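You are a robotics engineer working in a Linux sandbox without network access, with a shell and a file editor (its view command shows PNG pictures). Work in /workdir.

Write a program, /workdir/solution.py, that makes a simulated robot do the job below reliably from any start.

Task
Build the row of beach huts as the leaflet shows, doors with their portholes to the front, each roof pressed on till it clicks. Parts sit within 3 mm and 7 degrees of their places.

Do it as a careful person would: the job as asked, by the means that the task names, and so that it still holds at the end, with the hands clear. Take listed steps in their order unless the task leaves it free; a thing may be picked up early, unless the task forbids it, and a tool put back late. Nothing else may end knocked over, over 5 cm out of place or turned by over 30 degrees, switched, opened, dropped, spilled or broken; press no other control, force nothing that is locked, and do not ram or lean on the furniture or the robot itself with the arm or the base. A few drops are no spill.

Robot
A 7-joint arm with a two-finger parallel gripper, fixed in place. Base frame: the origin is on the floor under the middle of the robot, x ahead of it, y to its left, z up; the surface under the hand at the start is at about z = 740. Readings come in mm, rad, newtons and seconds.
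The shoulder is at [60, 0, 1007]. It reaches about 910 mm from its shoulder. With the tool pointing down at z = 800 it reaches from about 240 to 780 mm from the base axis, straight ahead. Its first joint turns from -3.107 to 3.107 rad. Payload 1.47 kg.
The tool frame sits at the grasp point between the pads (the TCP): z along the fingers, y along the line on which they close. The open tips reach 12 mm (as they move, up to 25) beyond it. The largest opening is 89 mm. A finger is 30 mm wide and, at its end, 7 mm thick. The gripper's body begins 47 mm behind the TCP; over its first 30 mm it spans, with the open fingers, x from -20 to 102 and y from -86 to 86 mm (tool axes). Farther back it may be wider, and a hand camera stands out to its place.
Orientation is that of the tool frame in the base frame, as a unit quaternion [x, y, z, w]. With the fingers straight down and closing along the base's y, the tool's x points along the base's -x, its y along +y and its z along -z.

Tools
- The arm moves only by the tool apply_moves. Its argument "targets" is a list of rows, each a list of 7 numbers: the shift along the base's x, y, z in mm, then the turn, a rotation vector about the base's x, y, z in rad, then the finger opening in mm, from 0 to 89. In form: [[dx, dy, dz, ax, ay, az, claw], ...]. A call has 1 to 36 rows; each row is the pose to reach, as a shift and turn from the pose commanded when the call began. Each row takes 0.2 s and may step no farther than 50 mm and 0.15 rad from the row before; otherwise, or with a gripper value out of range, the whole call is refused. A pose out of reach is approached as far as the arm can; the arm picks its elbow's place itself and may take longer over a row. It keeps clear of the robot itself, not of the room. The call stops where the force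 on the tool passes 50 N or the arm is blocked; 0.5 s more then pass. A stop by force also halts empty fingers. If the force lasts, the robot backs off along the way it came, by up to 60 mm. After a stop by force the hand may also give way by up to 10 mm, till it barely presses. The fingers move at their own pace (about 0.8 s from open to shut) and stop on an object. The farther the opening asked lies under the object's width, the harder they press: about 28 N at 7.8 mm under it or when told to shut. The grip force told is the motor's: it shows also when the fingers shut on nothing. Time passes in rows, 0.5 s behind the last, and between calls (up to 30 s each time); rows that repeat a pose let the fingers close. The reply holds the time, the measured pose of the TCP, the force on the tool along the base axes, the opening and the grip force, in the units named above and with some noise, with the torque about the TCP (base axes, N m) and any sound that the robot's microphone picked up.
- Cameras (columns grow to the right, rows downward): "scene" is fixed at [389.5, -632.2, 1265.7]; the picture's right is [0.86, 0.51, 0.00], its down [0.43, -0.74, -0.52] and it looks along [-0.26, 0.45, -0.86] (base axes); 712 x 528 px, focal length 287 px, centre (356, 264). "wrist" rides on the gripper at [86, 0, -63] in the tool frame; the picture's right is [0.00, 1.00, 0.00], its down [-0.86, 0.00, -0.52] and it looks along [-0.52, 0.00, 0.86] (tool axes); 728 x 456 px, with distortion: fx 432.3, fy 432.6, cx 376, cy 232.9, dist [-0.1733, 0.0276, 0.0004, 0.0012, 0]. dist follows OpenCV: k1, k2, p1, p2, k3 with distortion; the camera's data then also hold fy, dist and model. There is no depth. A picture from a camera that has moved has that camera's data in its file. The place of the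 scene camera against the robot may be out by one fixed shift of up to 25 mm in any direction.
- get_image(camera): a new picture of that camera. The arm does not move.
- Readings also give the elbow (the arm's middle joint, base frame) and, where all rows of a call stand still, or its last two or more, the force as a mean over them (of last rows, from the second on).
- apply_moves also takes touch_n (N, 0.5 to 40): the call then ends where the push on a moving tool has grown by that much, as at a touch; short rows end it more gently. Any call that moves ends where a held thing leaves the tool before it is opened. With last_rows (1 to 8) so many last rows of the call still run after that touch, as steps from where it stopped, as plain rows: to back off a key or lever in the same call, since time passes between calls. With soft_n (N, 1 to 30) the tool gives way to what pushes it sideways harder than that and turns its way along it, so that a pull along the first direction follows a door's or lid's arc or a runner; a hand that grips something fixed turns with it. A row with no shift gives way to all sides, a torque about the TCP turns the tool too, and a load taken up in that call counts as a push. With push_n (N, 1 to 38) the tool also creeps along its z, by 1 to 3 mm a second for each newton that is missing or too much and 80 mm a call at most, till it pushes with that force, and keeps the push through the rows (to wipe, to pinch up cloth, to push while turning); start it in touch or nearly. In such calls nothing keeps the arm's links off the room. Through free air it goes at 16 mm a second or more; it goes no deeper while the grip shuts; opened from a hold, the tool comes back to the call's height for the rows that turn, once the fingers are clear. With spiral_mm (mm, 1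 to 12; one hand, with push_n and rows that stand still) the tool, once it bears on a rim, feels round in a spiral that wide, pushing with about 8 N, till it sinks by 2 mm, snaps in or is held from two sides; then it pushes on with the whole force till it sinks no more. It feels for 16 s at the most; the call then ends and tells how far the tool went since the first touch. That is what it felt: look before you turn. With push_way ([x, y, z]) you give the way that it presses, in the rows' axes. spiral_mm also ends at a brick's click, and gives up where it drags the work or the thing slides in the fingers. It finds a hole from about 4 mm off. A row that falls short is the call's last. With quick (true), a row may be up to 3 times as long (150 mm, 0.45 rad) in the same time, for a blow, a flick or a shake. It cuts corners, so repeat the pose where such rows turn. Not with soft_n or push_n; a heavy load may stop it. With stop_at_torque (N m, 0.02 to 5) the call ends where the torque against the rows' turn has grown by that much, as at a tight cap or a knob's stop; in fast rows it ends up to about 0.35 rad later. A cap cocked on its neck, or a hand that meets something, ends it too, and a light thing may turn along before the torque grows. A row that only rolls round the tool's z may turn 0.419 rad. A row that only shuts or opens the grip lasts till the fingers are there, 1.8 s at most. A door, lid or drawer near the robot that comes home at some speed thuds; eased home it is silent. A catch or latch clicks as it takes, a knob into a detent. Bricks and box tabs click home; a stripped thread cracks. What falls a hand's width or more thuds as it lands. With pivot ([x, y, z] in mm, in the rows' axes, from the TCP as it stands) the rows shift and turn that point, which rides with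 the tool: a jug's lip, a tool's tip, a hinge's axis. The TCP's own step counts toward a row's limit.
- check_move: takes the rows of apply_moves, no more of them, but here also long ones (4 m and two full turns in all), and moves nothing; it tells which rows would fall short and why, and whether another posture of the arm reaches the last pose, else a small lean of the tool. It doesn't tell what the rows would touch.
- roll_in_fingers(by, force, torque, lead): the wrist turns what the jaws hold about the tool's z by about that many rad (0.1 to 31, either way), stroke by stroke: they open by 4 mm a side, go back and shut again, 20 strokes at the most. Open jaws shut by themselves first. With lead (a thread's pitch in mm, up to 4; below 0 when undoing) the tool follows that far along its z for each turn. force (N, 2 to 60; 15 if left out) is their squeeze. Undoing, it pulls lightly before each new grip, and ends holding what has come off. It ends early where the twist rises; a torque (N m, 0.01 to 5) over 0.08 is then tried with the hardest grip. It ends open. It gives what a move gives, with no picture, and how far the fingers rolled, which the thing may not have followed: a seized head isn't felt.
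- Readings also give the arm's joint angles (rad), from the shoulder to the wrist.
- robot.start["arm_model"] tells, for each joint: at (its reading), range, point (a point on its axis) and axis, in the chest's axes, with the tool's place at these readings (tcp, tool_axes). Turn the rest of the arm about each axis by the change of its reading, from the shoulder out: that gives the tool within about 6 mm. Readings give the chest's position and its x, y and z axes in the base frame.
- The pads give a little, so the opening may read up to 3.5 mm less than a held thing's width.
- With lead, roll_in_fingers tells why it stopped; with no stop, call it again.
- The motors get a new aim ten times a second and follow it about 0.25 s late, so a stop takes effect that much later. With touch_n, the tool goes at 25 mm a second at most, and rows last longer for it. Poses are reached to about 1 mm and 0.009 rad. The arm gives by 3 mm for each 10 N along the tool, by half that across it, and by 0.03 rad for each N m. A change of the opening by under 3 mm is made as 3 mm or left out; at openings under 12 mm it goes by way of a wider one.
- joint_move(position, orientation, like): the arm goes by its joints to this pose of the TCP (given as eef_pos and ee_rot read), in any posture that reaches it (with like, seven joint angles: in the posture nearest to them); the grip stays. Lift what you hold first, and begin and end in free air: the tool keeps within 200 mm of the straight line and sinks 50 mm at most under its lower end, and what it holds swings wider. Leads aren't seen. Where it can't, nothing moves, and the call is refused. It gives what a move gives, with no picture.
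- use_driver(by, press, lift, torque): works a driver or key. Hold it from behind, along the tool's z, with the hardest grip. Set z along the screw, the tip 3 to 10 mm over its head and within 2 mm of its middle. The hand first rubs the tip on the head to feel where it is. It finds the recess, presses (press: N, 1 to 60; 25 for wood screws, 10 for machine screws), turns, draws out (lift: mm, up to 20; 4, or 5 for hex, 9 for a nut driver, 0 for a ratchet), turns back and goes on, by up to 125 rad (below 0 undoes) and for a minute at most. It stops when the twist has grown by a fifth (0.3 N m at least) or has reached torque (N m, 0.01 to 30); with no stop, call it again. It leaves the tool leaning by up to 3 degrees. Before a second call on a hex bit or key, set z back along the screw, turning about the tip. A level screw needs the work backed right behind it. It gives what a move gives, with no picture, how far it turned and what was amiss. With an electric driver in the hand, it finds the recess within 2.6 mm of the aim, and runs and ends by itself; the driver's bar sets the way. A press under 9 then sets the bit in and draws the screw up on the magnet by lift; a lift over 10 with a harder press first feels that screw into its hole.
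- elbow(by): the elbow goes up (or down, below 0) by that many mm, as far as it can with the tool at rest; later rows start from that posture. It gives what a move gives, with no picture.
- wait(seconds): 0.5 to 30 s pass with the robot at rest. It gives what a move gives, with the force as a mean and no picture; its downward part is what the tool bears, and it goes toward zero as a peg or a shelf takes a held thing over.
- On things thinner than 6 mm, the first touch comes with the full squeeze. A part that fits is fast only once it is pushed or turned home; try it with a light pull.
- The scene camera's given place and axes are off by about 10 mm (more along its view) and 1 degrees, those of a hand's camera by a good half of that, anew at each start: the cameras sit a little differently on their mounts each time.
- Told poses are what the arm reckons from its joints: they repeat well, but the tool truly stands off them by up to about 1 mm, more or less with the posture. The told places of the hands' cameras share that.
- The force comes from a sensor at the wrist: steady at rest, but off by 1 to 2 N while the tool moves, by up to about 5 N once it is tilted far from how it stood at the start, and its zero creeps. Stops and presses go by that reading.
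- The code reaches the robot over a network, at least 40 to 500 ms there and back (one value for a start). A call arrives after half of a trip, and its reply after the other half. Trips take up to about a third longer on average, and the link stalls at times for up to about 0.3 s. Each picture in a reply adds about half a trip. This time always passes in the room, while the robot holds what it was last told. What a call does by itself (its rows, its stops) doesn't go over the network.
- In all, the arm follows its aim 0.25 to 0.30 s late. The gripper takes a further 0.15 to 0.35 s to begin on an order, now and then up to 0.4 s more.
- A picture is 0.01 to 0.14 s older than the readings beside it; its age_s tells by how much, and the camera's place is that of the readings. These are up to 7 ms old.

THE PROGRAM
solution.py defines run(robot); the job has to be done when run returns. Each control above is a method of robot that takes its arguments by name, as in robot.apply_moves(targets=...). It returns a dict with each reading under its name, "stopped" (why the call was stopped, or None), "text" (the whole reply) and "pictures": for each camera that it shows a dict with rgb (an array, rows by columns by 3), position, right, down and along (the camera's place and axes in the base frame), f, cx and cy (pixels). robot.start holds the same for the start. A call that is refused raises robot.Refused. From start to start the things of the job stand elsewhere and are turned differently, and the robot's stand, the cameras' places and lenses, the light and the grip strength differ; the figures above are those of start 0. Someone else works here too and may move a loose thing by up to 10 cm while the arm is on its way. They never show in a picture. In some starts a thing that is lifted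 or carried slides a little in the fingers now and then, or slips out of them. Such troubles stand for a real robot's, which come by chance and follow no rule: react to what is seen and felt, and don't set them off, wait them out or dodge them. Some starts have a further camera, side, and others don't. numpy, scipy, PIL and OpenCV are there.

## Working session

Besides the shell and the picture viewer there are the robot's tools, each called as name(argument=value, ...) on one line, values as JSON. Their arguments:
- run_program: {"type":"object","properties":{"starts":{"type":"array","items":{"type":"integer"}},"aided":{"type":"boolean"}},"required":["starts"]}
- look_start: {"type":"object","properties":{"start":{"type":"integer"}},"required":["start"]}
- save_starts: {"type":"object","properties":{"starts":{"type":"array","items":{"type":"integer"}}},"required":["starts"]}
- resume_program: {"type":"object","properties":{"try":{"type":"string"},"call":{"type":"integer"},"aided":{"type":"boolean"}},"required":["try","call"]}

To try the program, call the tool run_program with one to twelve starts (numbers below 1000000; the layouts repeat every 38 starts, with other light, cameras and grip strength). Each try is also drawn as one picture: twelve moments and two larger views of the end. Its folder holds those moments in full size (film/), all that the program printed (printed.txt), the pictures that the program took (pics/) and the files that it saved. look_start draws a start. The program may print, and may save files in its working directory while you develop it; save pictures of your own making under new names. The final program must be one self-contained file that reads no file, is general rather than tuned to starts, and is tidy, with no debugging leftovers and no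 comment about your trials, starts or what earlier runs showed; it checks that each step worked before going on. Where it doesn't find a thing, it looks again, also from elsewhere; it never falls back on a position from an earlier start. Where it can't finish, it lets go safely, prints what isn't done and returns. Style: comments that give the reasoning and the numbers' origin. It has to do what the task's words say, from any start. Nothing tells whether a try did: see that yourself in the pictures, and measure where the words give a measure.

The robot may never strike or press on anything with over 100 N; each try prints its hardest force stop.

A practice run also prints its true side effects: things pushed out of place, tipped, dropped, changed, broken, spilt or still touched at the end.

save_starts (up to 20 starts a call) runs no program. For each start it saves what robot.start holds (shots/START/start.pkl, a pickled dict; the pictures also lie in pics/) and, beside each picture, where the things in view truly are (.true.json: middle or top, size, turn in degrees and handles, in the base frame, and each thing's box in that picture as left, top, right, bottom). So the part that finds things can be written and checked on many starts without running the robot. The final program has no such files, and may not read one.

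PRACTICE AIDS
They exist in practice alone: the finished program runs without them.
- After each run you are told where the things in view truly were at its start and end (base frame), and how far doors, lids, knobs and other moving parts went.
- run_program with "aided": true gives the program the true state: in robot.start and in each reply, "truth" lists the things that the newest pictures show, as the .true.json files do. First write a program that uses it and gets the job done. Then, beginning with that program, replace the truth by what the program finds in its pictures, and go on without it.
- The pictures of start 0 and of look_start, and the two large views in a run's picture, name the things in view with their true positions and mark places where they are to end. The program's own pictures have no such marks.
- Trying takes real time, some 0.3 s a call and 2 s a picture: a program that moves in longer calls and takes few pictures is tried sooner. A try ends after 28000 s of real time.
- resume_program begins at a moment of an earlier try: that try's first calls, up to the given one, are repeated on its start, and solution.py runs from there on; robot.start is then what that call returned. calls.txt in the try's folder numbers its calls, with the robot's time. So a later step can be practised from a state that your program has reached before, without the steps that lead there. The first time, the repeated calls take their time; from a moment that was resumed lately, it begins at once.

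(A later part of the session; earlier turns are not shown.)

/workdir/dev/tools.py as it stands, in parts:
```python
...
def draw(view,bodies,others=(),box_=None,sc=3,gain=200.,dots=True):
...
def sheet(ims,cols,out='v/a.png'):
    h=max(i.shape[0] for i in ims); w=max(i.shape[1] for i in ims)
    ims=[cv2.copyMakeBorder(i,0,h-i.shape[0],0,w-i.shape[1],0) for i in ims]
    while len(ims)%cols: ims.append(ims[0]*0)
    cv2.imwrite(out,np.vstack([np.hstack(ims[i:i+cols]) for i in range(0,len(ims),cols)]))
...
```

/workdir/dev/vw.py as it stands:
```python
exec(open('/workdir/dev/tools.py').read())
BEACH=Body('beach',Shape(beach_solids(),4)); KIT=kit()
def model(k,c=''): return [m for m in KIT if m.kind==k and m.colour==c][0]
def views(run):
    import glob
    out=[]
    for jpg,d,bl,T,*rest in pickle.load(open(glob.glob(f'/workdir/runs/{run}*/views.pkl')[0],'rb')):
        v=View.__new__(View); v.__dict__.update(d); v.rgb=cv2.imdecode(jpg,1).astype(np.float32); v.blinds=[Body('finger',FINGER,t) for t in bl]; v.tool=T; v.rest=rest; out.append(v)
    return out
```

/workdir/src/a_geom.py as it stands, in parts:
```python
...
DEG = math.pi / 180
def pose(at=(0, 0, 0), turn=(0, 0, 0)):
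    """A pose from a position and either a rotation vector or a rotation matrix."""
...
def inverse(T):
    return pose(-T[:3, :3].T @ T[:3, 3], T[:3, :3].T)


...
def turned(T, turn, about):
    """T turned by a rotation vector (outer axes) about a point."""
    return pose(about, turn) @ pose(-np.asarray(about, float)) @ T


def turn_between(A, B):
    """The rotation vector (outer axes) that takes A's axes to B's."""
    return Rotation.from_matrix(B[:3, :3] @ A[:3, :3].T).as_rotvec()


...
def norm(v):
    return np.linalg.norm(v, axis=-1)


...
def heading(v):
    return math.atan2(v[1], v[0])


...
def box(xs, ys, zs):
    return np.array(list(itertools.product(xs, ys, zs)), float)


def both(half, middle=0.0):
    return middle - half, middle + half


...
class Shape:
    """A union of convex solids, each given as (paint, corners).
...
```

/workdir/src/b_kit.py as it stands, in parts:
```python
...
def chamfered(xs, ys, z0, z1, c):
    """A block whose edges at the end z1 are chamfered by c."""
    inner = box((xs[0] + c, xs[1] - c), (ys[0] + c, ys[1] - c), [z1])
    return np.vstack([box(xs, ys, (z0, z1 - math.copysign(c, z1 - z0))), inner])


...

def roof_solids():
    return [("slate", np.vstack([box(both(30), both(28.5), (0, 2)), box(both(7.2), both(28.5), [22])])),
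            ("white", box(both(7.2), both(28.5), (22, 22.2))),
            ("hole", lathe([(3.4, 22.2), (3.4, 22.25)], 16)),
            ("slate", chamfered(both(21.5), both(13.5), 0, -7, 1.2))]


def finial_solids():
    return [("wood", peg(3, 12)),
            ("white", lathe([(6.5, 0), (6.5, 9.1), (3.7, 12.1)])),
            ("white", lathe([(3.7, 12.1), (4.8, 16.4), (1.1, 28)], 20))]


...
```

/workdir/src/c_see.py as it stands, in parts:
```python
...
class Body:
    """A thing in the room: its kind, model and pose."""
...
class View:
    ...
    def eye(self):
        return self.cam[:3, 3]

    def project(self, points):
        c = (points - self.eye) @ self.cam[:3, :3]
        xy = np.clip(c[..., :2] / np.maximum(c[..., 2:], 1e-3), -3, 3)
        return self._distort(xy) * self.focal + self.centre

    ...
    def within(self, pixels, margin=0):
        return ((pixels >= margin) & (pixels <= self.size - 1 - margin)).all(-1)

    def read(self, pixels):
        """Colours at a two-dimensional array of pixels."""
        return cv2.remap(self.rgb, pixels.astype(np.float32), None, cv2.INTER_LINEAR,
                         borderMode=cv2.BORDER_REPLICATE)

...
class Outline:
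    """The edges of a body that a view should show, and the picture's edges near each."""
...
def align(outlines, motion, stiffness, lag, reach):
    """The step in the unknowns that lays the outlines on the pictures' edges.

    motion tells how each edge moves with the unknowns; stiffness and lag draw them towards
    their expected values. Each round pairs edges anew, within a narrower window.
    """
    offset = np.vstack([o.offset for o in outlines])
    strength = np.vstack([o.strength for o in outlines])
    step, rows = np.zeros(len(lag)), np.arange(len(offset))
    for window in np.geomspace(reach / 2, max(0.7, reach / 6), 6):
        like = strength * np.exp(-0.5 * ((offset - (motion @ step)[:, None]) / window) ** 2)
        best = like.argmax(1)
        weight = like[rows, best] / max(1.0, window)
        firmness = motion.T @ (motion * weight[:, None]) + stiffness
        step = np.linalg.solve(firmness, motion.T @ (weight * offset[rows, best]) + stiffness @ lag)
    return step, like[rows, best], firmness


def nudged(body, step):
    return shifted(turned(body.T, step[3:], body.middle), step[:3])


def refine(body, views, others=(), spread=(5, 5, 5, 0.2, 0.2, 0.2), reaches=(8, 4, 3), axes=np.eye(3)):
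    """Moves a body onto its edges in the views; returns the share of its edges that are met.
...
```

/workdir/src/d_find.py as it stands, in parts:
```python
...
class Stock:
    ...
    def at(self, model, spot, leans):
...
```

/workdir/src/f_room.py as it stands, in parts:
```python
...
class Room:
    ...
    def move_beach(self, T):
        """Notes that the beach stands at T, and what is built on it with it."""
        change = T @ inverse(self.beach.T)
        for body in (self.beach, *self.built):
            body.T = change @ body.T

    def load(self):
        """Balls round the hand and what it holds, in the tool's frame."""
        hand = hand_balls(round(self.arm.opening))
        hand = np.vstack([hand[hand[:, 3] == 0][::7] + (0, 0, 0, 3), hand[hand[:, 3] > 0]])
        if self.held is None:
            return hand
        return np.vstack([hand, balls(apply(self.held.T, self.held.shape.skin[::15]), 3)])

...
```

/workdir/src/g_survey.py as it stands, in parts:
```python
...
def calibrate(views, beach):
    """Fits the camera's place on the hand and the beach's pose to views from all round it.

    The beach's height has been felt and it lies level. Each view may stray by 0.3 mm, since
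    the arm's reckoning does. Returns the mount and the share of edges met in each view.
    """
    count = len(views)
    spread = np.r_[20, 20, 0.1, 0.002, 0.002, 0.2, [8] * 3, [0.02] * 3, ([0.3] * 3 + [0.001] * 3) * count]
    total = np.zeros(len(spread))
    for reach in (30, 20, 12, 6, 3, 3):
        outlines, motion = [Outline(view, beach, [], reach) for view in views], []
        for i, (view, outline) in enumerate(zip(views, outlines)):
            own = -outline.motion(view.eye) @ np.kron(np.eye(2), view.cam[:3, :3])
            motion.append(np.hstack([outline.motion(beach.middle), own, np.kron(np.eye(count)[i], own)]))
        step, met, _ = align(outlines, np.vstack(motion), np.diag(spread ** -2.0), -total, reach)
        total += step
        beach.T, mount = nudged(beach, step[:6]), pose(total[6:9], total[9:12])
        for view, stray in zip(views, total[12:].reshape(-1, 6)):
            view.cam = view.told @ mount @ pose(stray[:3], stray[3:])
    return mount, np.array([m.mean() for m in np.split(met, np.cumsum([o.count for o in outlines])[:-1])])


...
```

View /workdir/v/a.png

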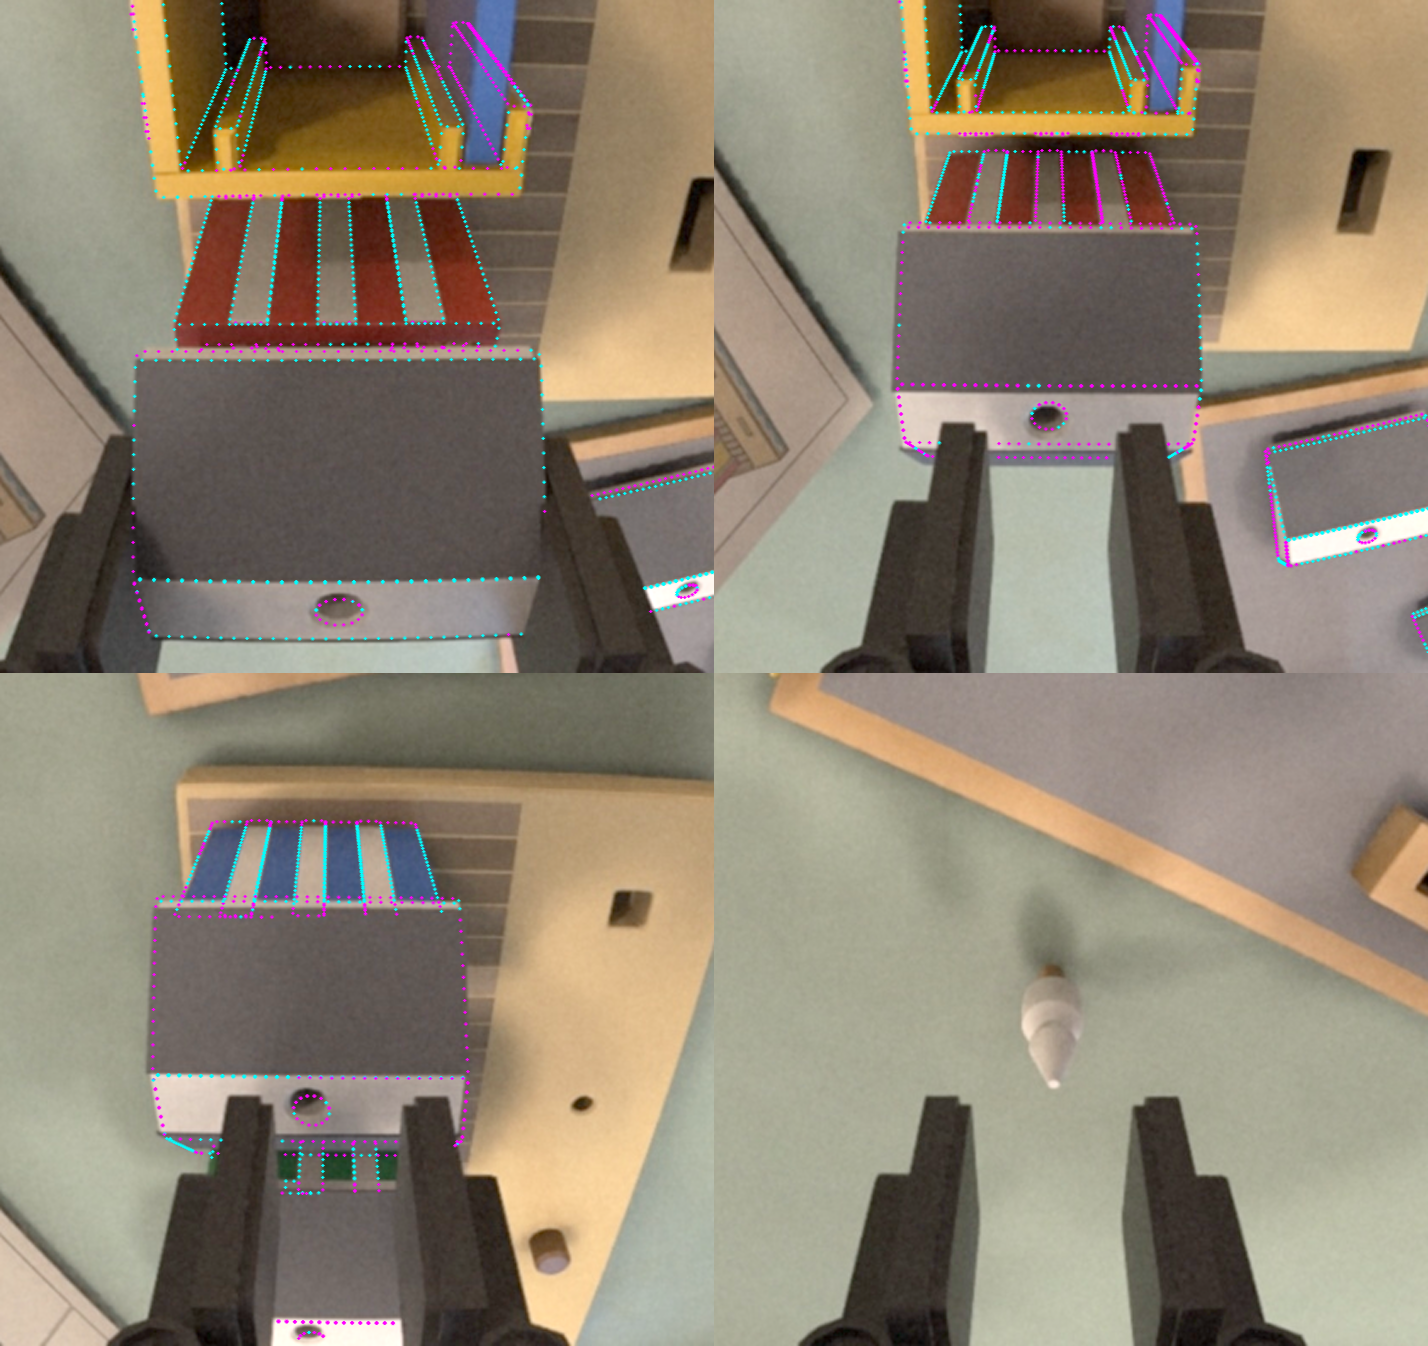

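```bash
cd /workdir && export OMP_NUM_THREADS=1 OPENBLAS_NUM_THREADS=1 && python3 - <<'E'
import json,glob,collections
d=collections.defaultdict(list)
for f in glob.glob('shots/*/pics/*.true.json'):
    j=json.load(open(f))
    L=j if isinstance(j,list) else j.get('things',j)
    for t in (L if isinstance(L,list) else L.values()):
        n=t.get('name','')
        d[n].append(t)
for n,v in d.items(): print(n,len(v),{k:x for k,x in v[0].items() if k not in('box','name')})
E
```

```text
model beach 99 {'centre': [465.0, -318.0, 756.0], 'size': [296.0, 150.0, 32.0], 'yaw': -128.0, 'tilt': 0, 'foot_top_z': [740.0, 772.0]}
red beach hut 99 {'centre': [612.0, -122.0, 774.0], 'size': [52.0, 52.0, 52.0], 'yaw': -133.0, 'tilt': 0, 'foot_top_z': [748.0, 800.0]}
yellow hut door 99 {'centre': [293.0, -477.0, 775.0], 'size': [43.0, 5.0, 51.0], 'yaw': -135.0, 'tilt': 0, 'foot_top_z': [750.0, 801.0]}
finial 381 {'centre': [6.0, -502.0, 760.0], 'size': [13.0, 13.0, 40.0], 'yaw': 175.0, 'tilt': 0, 'foot_top_z': [740.0, 780.0]}
yellow beach hut 99 {'centre': [681.0, 71.0, 774.0], 'size': [52.0, 52.0, 52.0], 'yaw': -139.0, 'tilt': 0, 'foot_top_z': [748.0, 800.0]}
blue hut door 99 {'centre': [336.0, -520.0, 775.0], 'size': [43.0, 5.0, 51.0], 'yaw': -135.0, 'tilt': 0, 'foot_top_z': [750.0, 801.0]}
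green beach hut 99 {'centre': [548.0, -44.0, 774.0], 'size': [52.0, 52.0, 52.0], 'yaw': -139.0, 'tilt': 0, 'foot_top_z': [748.0, 800.0]}
red hut door 99 {'centre': [244.0, -527.0, 775.0], 'size': [43.0, 5.0, 51.0], 'yaw': -135.0, 'tilt': 0, 'foot_top_z': [750.0, 801.0]}
blue beach hut 99 {'centre': [615.0, 14.0, 774.0], 'size': [52.0, 52.0, 52.0], 'yaw': -139.0, 'tilt': 0, 'foot_top_z': [748.0, 800.0]}
green hut door 99 {'centre': [286.0, -569.0, 775.0], 'size': [43.0, 5.0, 51.0], 'yaw': -135.0, 'tilt': 0, 'foot_top_z': [750.0, 801.0]}
rowing boat 99 {'centre': [340.0, -610.0, 751.0], 'size': [59.0, 27.0, 22.0], 'yaw': 23.0, 'tilt': 0, 'foot_top_z': [740.0, 762.0]}
gull post 99 {'centre': [115.0, -394.0, 768.0], 'size': [27.0, 14.0, 56.0], 'yaw': -169.0, 'tilt': 0, 'foot_top_z': [740.0, 796.0]}
parasol 99 {'centre': [228.0, -612.0, 778.0], 'size': [40.0, 40.0, 61.0], 'yaw': 53.0, 'tilt': 0, 'foot_top_z': [748.0, 809.0]}
lifebuoy 9 {'centre': [110.0, -550.0, 750.0], 'size': [35.0, 35.0, 10.0], 'yaw': -17.0, 'tilt': 22, 'foot_top_z': [736.0, 764.0]}
hut roof 6 {'centre': [637.0, -46.0, 762.0], 'size': [60.0, 57.0, 29.0], 'yaw': -134.0, 'tilt': 0, 'foot_top_z': [748.0, 777.0]}
```

```bash
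cd /workdir && export OMP_NUM_THREADS=1 OPENBLAS_NUM_THREADS=1 && cat > dev/t.py <<'E'
exec(open('/workdir/dev/vw.py').read())
V=views('013_start20')
def bodies(v): 
    return [(model(k,c) if k not in('beach','tray','leaflet') else BEACH).at(T) for k,c,T in v.rest[1] if k not in('tray','leaflet')]
ims=[]
for i in (63,64,65,79,80):
    v=V[i]; B=bodies(v); print(i,v.rest[0],v.rest[2] and v.rest[2][0])
    bs=[b for b in B if b.kind in('roof',) and v.within(v.project(b.middle),0)]
    if v.rest[2]: bs=[model(*v.rest[2][:2]).at(v.tool@v.rest[2][2])]
    else:
        b=min(bs,key=lambda b:norm(b.middle-v.eye)); refine(b,[v],(),(2,2,.1,.001,.001,.1)); bs=[b]
    ims.append(draw(v,bs,sc=480))
v=V[63]
ims.append(draw(V[67],[],box_=(270,170,490,350),sc=480))
sheet(ims,3)
E
python3 dev/t.py
```

```text
63 251 None
64 253 None
65 261 roof
79 394 None
80 396 None
```

View /workdir/v/a.png

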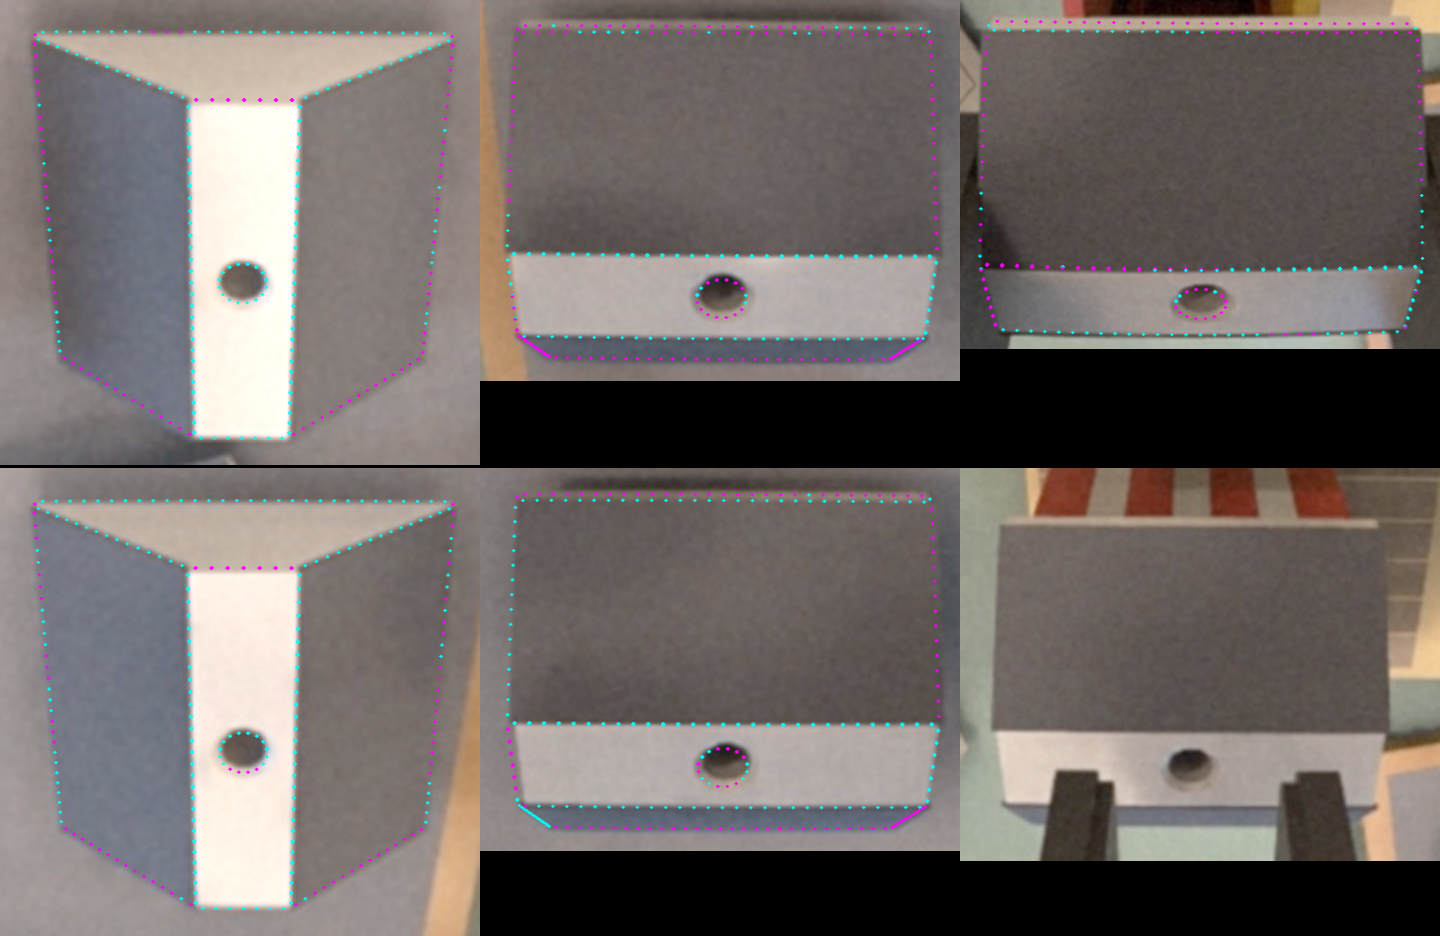

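```bash
cd /workdir && export OMP_NUM_THREADS=1 OPENBLAS_NUM_THREADS=1 && cat >> dev/vw.py <<'E'
def bodies(v):
    return [(model(k,c) if k!='beach' else BEACH).at(T) for k,c,T in v.rest[1] if k not in('tray','leaflet')]
def held(v): return [model(*v.rest[2][:2]).at(v.tool@v.rest[2][2])] if v.rest[2] else []
def show(V,idx,cols=2,sc=0.95,box_=(0,0,728,456)):
    sheet([draw(V[i],[b for b in bodies(V[i]) if V[i].within(V[i].project(b.middle),-200)]+held(V[i]),box_=box_,sc=sc) for i in idx],cols)
E
cat > dev/t.py <<'E'
exec(open('/workdir/dev/vw.py').read())
V=views('013_start20')
for i in (91,92,93,101,102,103,106,107,108,111,115,116):
    B=bodies(V[i])[0].T; print(i,V[i].rest[0],B[:3,3],round(heading(B[:3,0])/DEG,2))
show(V,(101,102,106,107),sc=.98)
E
python3 dev/t.py
```

```text
91 510 [ 480.68 -345.69  760.18] -146.17
92 518 [ 480.68 -345.69  760.18] -146.17
93 520 [ 481.52 -345.01  759.83] -146.07
101 608 [ 481.74 -344.35  759.82] -146.02
102 610 [ 482.25 -344.13  759.77] -145.84
103 649 [ 483.92 -342.21  759.92] -145.28
106 661 [ 483.92 -342.21  759.92] -145.28
107 663 [ 486.11 -342.04  760.08] -144.42
108 665 [ 486.11 -342.04  760.08] -144.42
111 672 [ 481.07 -345.2   760.52] -138.22
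115 693 [ 481.07 -345.2   760.52] -138.22
116 696 [ 481.07 -345.2   760.52] -138.22
```

View /workdir/v/a.png

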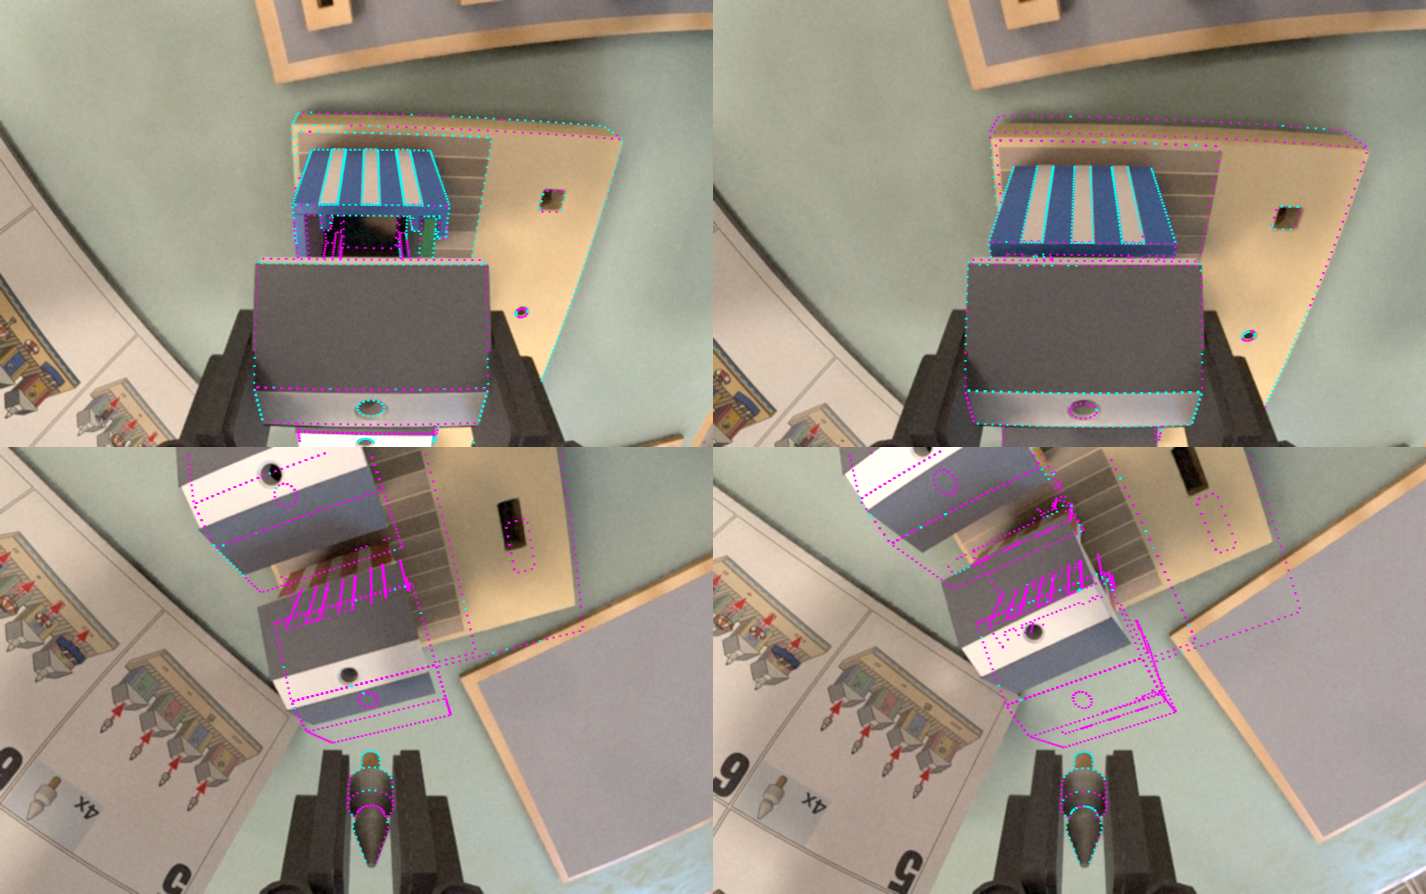

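```bash
cd /workdir && export OMP_NUM_THREADS=1 OPENBLAS_NUM_THREADS=1 && sed -n '659,667p' runs/013_start20/calls.txt | cut -c1-260; cat > dev/t.py <<'E'
exec(open('/workdir/dev/vw.py').read())
V=views('013_start20')
for i in (105,106,107,108):
    v=V[i]; print(i,v.rest[0],v.tool[:3,3],heading(v.tool[:3,0])/DEG,v.tool[2,2], v.eye)
B=V[93].rest[1][0][2]
for i in (106,107):
    v=V[i]; ch=B@inverse(v.rest[1][0][2]); v.rest[1]=[(k,c,ch@T) for k,c,T in v.rest[1] if k=='beach']
show(V,(106,107),sc=.7)
E
python3 dev/t.py
```

```text
659 1437.2 s apply_moves
660 1442.5 s apply_moves
661 1442.8 s get_image
662 1445.0 s apply_moves
663 1445.3 s get_image
664 1448.8 s apply_moves
665 1449.1 s get_image
666 1454.3 s apply_moves
667 1454.6 s get_image
105 653 [ 279.85 -665.43  823.62] 160.6991076619488 -0.9999728702320321 [ 192.93 -636.52  887.99]
106 661 [ 603.67 -306.73  906.2 ] -164.17016973355655 -0.9999985345778853 [ 516.1  -332.77  970.91]
107 663 [ 617.35 -295.69  914.51] -173.1449917680187 -0.9999981506190604 [ 526.79 -307.76  979.21]
108 665 [ 377.54 -360.69 1010.86] -170.58466260345287 -0.9999827937269852 [ 287.97 -376.46 1076.15]
```

View /workdir/v/a.png

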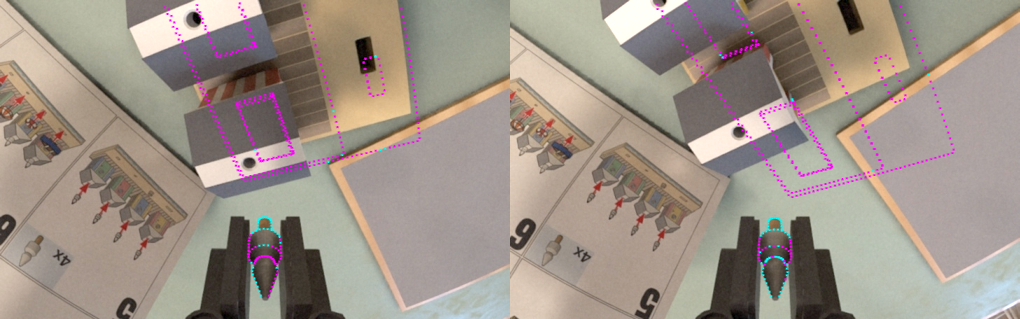

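```bash
cd /workdir && export OMP_NUM_THREADS=1 OPENBLAS_NUM_THREADS=1 && cat > dev/t.py <<'E'
exec(open('/workdir/dev/vw.py').read())
for r in ('013_start20','013_start8'):
    V=views(r)
    print([(i,float('%.2g'%(np.linalg.det(V[i].rest[1][0][2][:3,:3])-1))) for i in range(40,len(V),6)])
print([(i,v.rest[2][1]) for i,v in enumerate(V) if v.rest[2] and v.rest[2][0]=='door'])
E
python3 dev/t.py; grep -n -A14 "door on the" runs/013_start8/log.txt | grep -v "beach \[\|host \[" | cut -c1-140 | head -60
```

```text
[(40, 3.1e-13), (46, 8.4e-12), (52, 2.3e-10), (58, 2e-09), (64, 1.8e-08), (70, 1.7e-07), (76, 1.5e-06), (82, 4e-05), (88, 0.00036), (94, 0.0098), (100, 0.0098), (106, 0.092), (112, 1.9), (118, 1.9)]
[(40, -1.2e-14), (46, -3.3e-13), (52, -3e-12), (58, -2.4e-10), (64, -6.5e-09), (70, -6.5e-09), (76, -5.8e-08), (82, -5.3e-07)]
[(52, 'yellow'), (53, 'yellow'), (54, 'yellow'), (55, 'yellow'), (59, 'blue'), (60, 'blue'), (61, 'blue'), (70, 'green'), (71, 'green'), (75, 'red'), (79, 'red'), (80, 'red')]
51:yellow door on the red hut: cost 0.6 tilts 0/0 w5.0 rise 16 call 166 view 50
52-    seen yellow door [-0.  -0.1 -0.3] [0.  0.  0.9] 2.5 0.62
53-    grip 4.8 5.0 [-0.1 -0.3 -0.3] [ 0.4 -0.6  0. ]
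54-    held [ 0.2  0.3 -0. ] 1.0 1.6 0.41 | [-0.4  0.2  2.7] -4.8 1.7 0.41 | 
57-    held [ 0.   0.  -0.1] 0.0 1.9 0.44 | [ 1.  -0.1  3.3] -10.8 2.0 0.53 | SLID
60-    held [ 0.  -0.  -0.1] 0.0 1.8 0.54 | [ 0.8  0.1 -3. ] 1.4 1.6 0.57 | 
63-    held [-0. -0. -0.] 0.2 2.0 0.53 | [ 0.5  0.1 -3.3] 2.6 2.0 0.57 | 
--
70:blue door on the yellow hut: cost 0.6 tilts 0/0 w5.0 rise 16 call 195 view 57
71-    seen blue door [-0.3 -0.6 -0.3] [0. 0. 0.] 2.5 0.61
72-    grip 4.8 5.0 [ 0.  -0.3 -0.2] [-0.1 -0.1  0.8]
73-    held [-0.2  0.2 -0.2] 0.7 2.1 0.40 | [ 4.2  0.6 -7.4] -3.5 2.0 0.49 | SLID
76-    held [ 0.2 -0.3 -0. ] 1.9 1.6 0.28 | [ 0.8 -0.1  1.7] -7.6 2.3 0.47 | SLID
79-    held [-0.3  0.   0.1] 0.7 2.3 0.52 | [-1.8 -0.1  1.5] 2.9 2.4 0.52 | 
82-    tap [0. 0.] left 28.7 of 28.0 [-0.2 -0.6  0.4] [ 1.2 -0.4]
83-    tap [0. 0.] left 28.6 of 28.0 [-0.1 -0.7 -0.1] [ 1.3 -0. ]
84-    tap [0.5 0.5] left 29.1 of 28.0 [-0.2 -0.6  0.4] [0.7 0.5]
--
89:red door on the green hut: cost 0.6 tilts 0/0 w5.0 rise 16 call 228 view 63
90-    seen red door [-0.2 -0.3 -1.1] [ 0.   0.  -0.3] 2.6 0.61
91-    grip 4.8 5.0 [ 0.1 -0.4 -0.3] [ 0.2  0.2 -0.2]
92-    ! stopped in row 8: the held thing left the tool; the commanded pose is now the measured one ['heard: thud'] [-0.2 -0.3 -0.8] 0.0 241
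93-  MISHAP red door: it slipped out of the fingers call 241 view 65
94-    seen green door [ 0.7 -1.9  0.4] [ 4.5  5.  -0.1] 2.2 0.47
95-    seen parasol [-0.4 -0.2  0. ] [-0.  -0.   0.1] 2.6 0.62
96-found red door [274. -54.   0.] 73 2.8 0.59
97-missing
98:green door on the blue hut: cost 0.7 tilts 7/0 w5.0 rise 16 call 249 view 68
99-    seen green door [ 0.5 -0.2 -0.4] [-0.  -0.  -0.2] 2.5 0.59
100-    grip 4.8 5.0 [-0.1 -0.1 -0.4] [0.1 0.7 0. ]
101-    held [-0.3  0.3 -0.1] 0.7 2.0 0.41 | [ 3.7  0.6 -5. ] -2.7 2.0 0.42 | 
104-    held [-0.1  0.   0. ] -0.1 1.8 0.36 | [-0.3 -0.   0.3] -0.1 1.8 0.36 | 
107-    tap [0. 0.] left 29.9 of 36.0 [ 0.1 -0.3 -0.3] [-0.   0.2]
108-    in: left -1.8 [ 0.  -0.4 -0.4]
109-    seen green door [-0.1 -0.4 -0.5] [ 0.  -0.  -0.1] 2.7 0.63
110-    sits [ 0.3  0.3 -0.5] [ 0.  -0.  -0.1]
111:red door on the green hut aside red door: cost 7.1 tilts 6/70 w43.0 rise 0 call 273 view 73
112-    seen red door [ 0.8 -0.3 -0. ] [0.3 0.1 1. ] 2.8 0.54
113-    grip 42.8 43.0 [ 0.3 -0.5 -0.1] [ 0.  -0.5  0.5]
114-    held [-0.3  0.2  0.2] -0.4 2.8 0.59 | [-0.7  0.2  0.6] -0.5 2.8 0.59 | 
115-    seen red door [0.  0.  0.3] [-0.1  0.  -0. ] 2.8 0.71
116:red door on the green hut: cost 0.7 tilts 0/0 w5.0 rise 16 call 295 view 77
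117-    seen red door [ 0.   0.4 -0.7] [ 0.1 -0.1  0. ] 2.8 0.59
118-    grip 4.8 5.0 [ 0.2 -0.4 -0.5] [ 0.5 -0.2  0.1]
119-    held [0.1 0.2 0.1] 0.6 1.8 0.46 | [0.1 0.2 0.3] 0.7 1.8 0.46 | 
122-    held [ 0.1  0.1 -0. ] 0.0 2.1 0.41 | [ 0.4  0.1 -0.5] -0.1 2.0 0.40 | 
125-    tap [0. 0.] left 34.2 of 36.0 [ 0.  -0.5 -0.5] [-0.3 -0. ]
126-    tap [0. 0.] left 34.2 of 36.0 [ 0.  -0.6 -0.7] [-0.3 -0.1]
127-    tap [-0.5 -0.4] left 34.5 of 36.0 [-0.1 -0.2 -0.3] [0.4 0.1]
128-    tap [0.1 0.7] left 29.9 of 36.0 [ 0.1 -0.5 -0.8] [-0.1 -0. ]
129-    in: left -1.5 [ 0.1 -0.4 -0.6]
130-    seen red door [ 0.3  0.3 -1.4] [ 0.  -0.   0.1] 2.7 0.48
```

```bash
cd /workdir && export OMP_NUM_THREADS=1 OPENBLAS_NUM_THREADS=1 && cat > dev/t.py <<'E'
exec(open('/workdir/dev/vw.py').read())
V=views('013_start8')
ims=[]
for i,j in ((52,52),(53,52),(55,55),(59,59),(60,59),(61,61),(70,70),(71,70),(79,79)):
    v=V[i]; P=v.tool@V[j].rest[2][2]
    ims.append(draw(v,[model(*v.rest[2][:2]).at(P)],box_=(335,120,415,456),sc=1.95))
sheet(ims,9)
E
python3 dev/t.py
```

```text
(no output)
```

View /workdir/v/a.png

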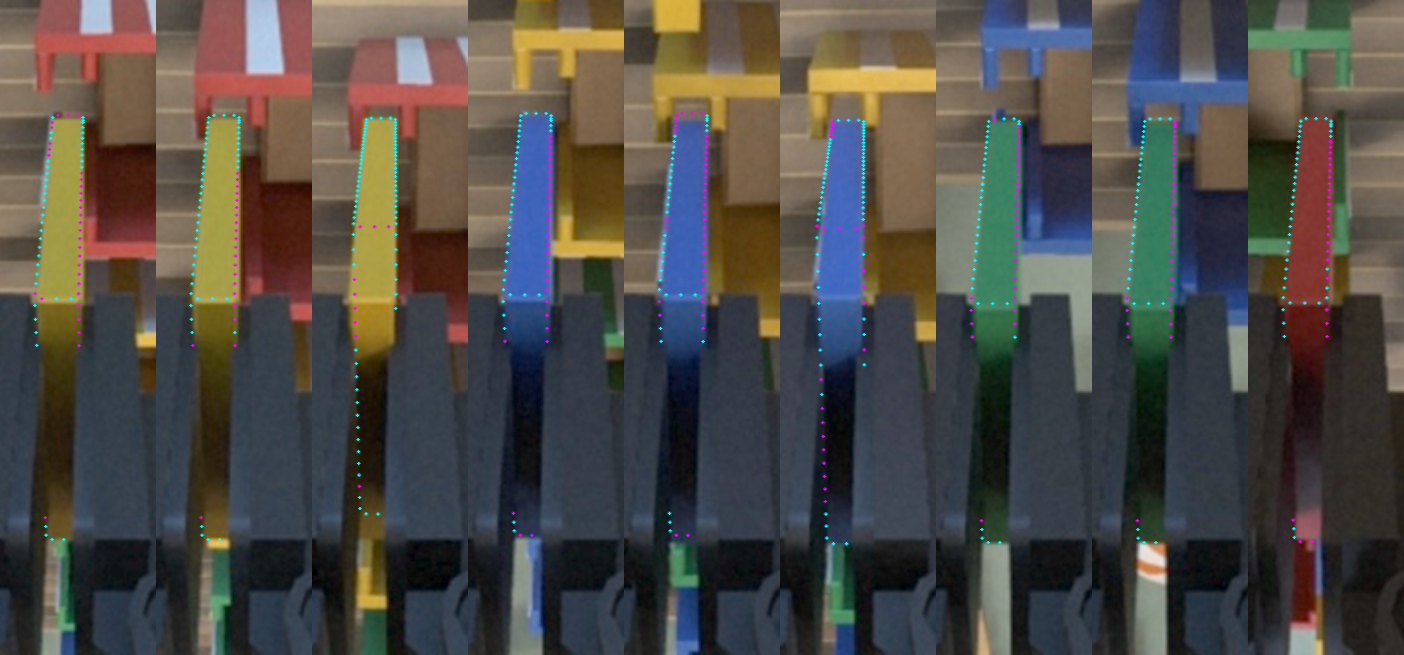

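```bash
cd /workdir && export OMP_NUM_THREADS=1 OPENBLAS_NUM_THREADS=1 && grep -n "firmness\|nudged" src/*.py | cut -c1-100; grep -n "SLID" runs/013_start8/log.txt runs/011*/log.txt | cut -c1-150 | head -4; python3 - <<'E'
import re
def sub(f,a,b,n=1):
    s=open(f).read(); assert s.count(a)>=1,(f,a); open(f,'w').write(s.replace(a,b) if n==0 else s.replace(a,b,n))
open('/workdir/dev/ed.py','w').write('''def sub(f,a,b):
    f='/workdir/src/'+f; s=open(f).read(); assert s.count(a)==1,(f,s.count(a),a); open(f,'w').write(s.replace(a,b))
def between(f,a,z,b):
    """replace from the start of a up to (not including) z"""
    f='/workdir/src/'+f; s=open(f).read(); assert s.count(a)==1,(f,s.count(a),a); i=s.index(a); j=s.index(z,i+1) if z else len(s); open(f,'w').write(s[:i]+b+s[j:])
''')
exec(open('/workdir/dev/ed.py').read())
between('b_kit.py','def roof_solids','def finial_solids','''def roof_solids():
    slopes = [("slate", np.vstack([box([x * s], both(28.5), (z, z + 0.08)) for x, z in ((30, 2), (7.2, 22.2))]))
              for s in (-1, 1)]
    return [("white", np.vstack([box(both(30), both(28.5), (0, 2)), box(both(7.2), both(28.5), [22.2])])),
            *slopes, ("white", chamfered(both(21.5), both(13.5), 0, -7, 1.2))]


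''')
between('c_see.py','def nudged','','''def nudge(step, about):
    """The move that a step (a shift, and a turn about a point) stands for."""
    return turned(pose(step[:3]), step[3:], about + step[:3])


def refine(body, views, others=(), spread=(5, 5, 5, 0.2, 0.2, 0.2), reaches=(8, 4, 3), axes=np.eye(3), riders=()):
    """Moves a body onto its edges in the views; returns the share of its edges that are met.

    spread is how far (mm, rad; along and about the axes) the pose may be from the given one.
    riders move with the body, and their edges count with its own.
    """
    first, frame, group = body.at(body.T), np.kron(np.eye(2), axes), [body, *riders]
    stiffness = frame @ np.diag(np.array(spread, float) ** -2) @ frame.T
    body.edges = np.zeros((1, 6)), np.zeros(1)
    for reach in reaches:
        outlines = [Outline(view, member, [b for b in (*others, *group) if b is not member], reach)
                    for view in views for member in group
                    if member is body or view.within(view.project(member.middle), -60)]
        if sum(o.count for o in outlines) < 10:
            return 0.0
        lag = np.r_[first.middle - body.middle, turn_between(body.T, first.T)]
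        motion = np.vstack([o.motion(body.middle) for o in outlines])
        step, met = align(outlines, motion, stiffness, lag, reach)
        body.edges, move = (motion @ frame, met), nudge(step, body.middle)
        for member in group:
            member.T = move @ member.T
    return met.mean()

''')
sub('c_see.py','return step, like[rows, best], firmness','return step, like[rows, best]')
sub('g_survey.py','step, met, _ = align(','step, met = align(')
sub('g_survey.py','beach.T, mount = nudged(beach, step[:6]), pose','beach.T, mount = nudge(step[:6], beach.middle) @ beach.T, pose')
sub('f_room.py','''        change = T @ inverse(self.beach.T)
        for body in (self.beach, *self.built):
            body.T = change @ body.T
''','''        change, self.beach.T = T @ inverse(self.beach.T), T
        for body in self.built:
            body.T = change @ body.T
''')
E
cat > dev/t.py <<'E'
exec(open('/workdir/dev/vw.py').read())
V=views('013_start20')
def mk(W=30,L=28.5,E=2,R=7.2,H=22.2):
    slopes = [("slate", np.vstack([box([x * s], both(L), (z, z + 0.08)) for x, z in ((W, E), (R, H))])) for s in (-1, 1)]
    return Shape([("white", np.vstack([box(both(W), both(L), (0, E)), box(both(R), both(L), [H])])),*slopes, ("white", chamfered(both(21.5), both(13.5), 0, -7, 1.2))])
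G=[]
for a in (63,68,74,79,85,90,99):
    b=min([b for b in bodies(V[a+1]) if b.kind=='roof'],key=lambda b:norm(b.middle-V[a+1].tool[:3,3]))
    G.append(([V[a],V[a+1]],b.T,(3,3,3,.001,.001,.1),np.eye(3)))
    G.append(([V[a+2]],held(V[a+2])[0].T,(2,.5,2,.003,.003,.003),V[a+2].tool[:3,:3]))
def ev(p,pr=False):
    S=mk(**p); t=[]
    for vs,T,sp,ax in G:
        b=Body('roof',S,T); t.append(refine(b,vs,(),sp,(8,4,3,3),ax))
        if pr: print(((b.T-T)[:3,3]@ax).round(1),round(b.T[2,3],1),round(t[-1],2),end=' | ' if len(vs)==2 else '\n')
    return np.mean(t)
p=dict(W=30,L=28.5,E=2,R=7.2,H=22.2); best=ev(p,1); print(best)
for st in (.4,.2):
  for _ in range(2):
    for k in p:
        for s in (st,-st):
            while True:
                q=dict(p); q[k]+=s; e=ev(q)
                if e>best+1e-4: p,best=q,e
                else: break
print(p,best); ev(p,1)
E
python3 dev/t.py
```

```text
src/c_see.py:199:        firmness = motion.T @ (motion * weight[:, None]) + stiffness
src/c_see.py:200:        step = np.linalg.solve(firmness, motion.T @ (weight * offset[rows, best]) +
src/c_see.py:201:    return step, like[rows, best], firmness
src/c_see.py:204:def nudged(body, step):
src/c_see.py:221:        step, met, body.firmness = align(outlines, motion, stiffness, lag, reach)
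src/c_see.py:222:        body.T = nudged(body, step)
src/g_survey.py:22:        beach.T, mount = nudged(beach, step[:6]), pose(total[6:9], total[9:12])
runs/013_start8/log.txt:30:    held [0.8 0.3 0.1] 0.7 1.0 0.30 | [ 1.   0.2 12.2] -0.1 2.1 0.44 | SLID
runs/013_start8/log.txt:43:    held [ 0.4  0.4 -0. ] -0.1 2.0 0.35 | [0.4 0.4 4.9] -0.1 2.3 0.49 | SLID
runs/013_start8/log.txt:57:    held [ 0.   0.  -0.1] 0.0 1.9 0.44 | [ 1.  -0.1  3.3] -10.8 2.0 0.53 | SLID
runs/013_start8/log.txt:73:    held [-0.2  0.2 -0.2] 0.7 2.1 0.40 | [ 4.2  0.6 -7.4] -3.5 2.0 0.49 | SLID
[ 0.9 -0.4 -0.1] 755.1 0.48 | [ 1.3  0.1 -1.4] 850.7 0.62
[ 0.7 -0.5 -0.2] 754.9 0.48 | [ 1.2  0.  -1.9] 850.0 0.56
[ 0.5  0.  -0.4] 754.8 0.46 | [ 1.5  0.1 -1.3] 850.4 0.53
[ 0.2  0.2 -1.1] 755.2 0.47 | [ 1.2  0.1 -1. ] 849.7 0.54
[ 1.7  0.3 -2.5] 755.2 0.47 | [ 1.5  0.  -1.8] 850.3 0.57
[ 1.6  0.3 -2.2] 755.2 0.47 | [ 0.6  0.  -1.1] 850.2 0.63
[ 0.2 -0.3 -0.9] 754.7 0.45 | [ 1.5  0.1 -2.2] 850.6 0.59
0.5217819318948322
{'W': 30.4, 'L': 28.9, 'E': 2, 'R': 7.0, 'H': 22.0} 0.6061467945255968
[ 0.7 -0.2  0.2] 755.4 0.58 | [ 0.3  0.1 -0.3] 849.6 0.65
[ 0.5 -0.3  0.2] 755.3 0.56 | [ 0.1  0.  -0.9] 848.9 0.67
[ 0.3  0.2 -0.1] 755.1 0.53 | [ 0.6  0.1 -0.9] 850.0 0.67
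[-0.   0.5 -0.7] 755.5 0.56 | [ 0.3  0.1 -0.5] 849.2 0.7
[ 1.6  0.6 -2.1] 755.6 0.57 | [ 0.4  0.1 -0.7] 849.2 0.68
[ 1.4  0.6 -1.9] 755.6 0.55 | [-0.3  0.  -0.6] 849.7 0.58
[ 0.  -0.1 -0.5] 755.1 0.51 | [ 0.5  0.1 -1.2] 849.6 0.67grep: runs/011*/log.txt: No such file or directory
```

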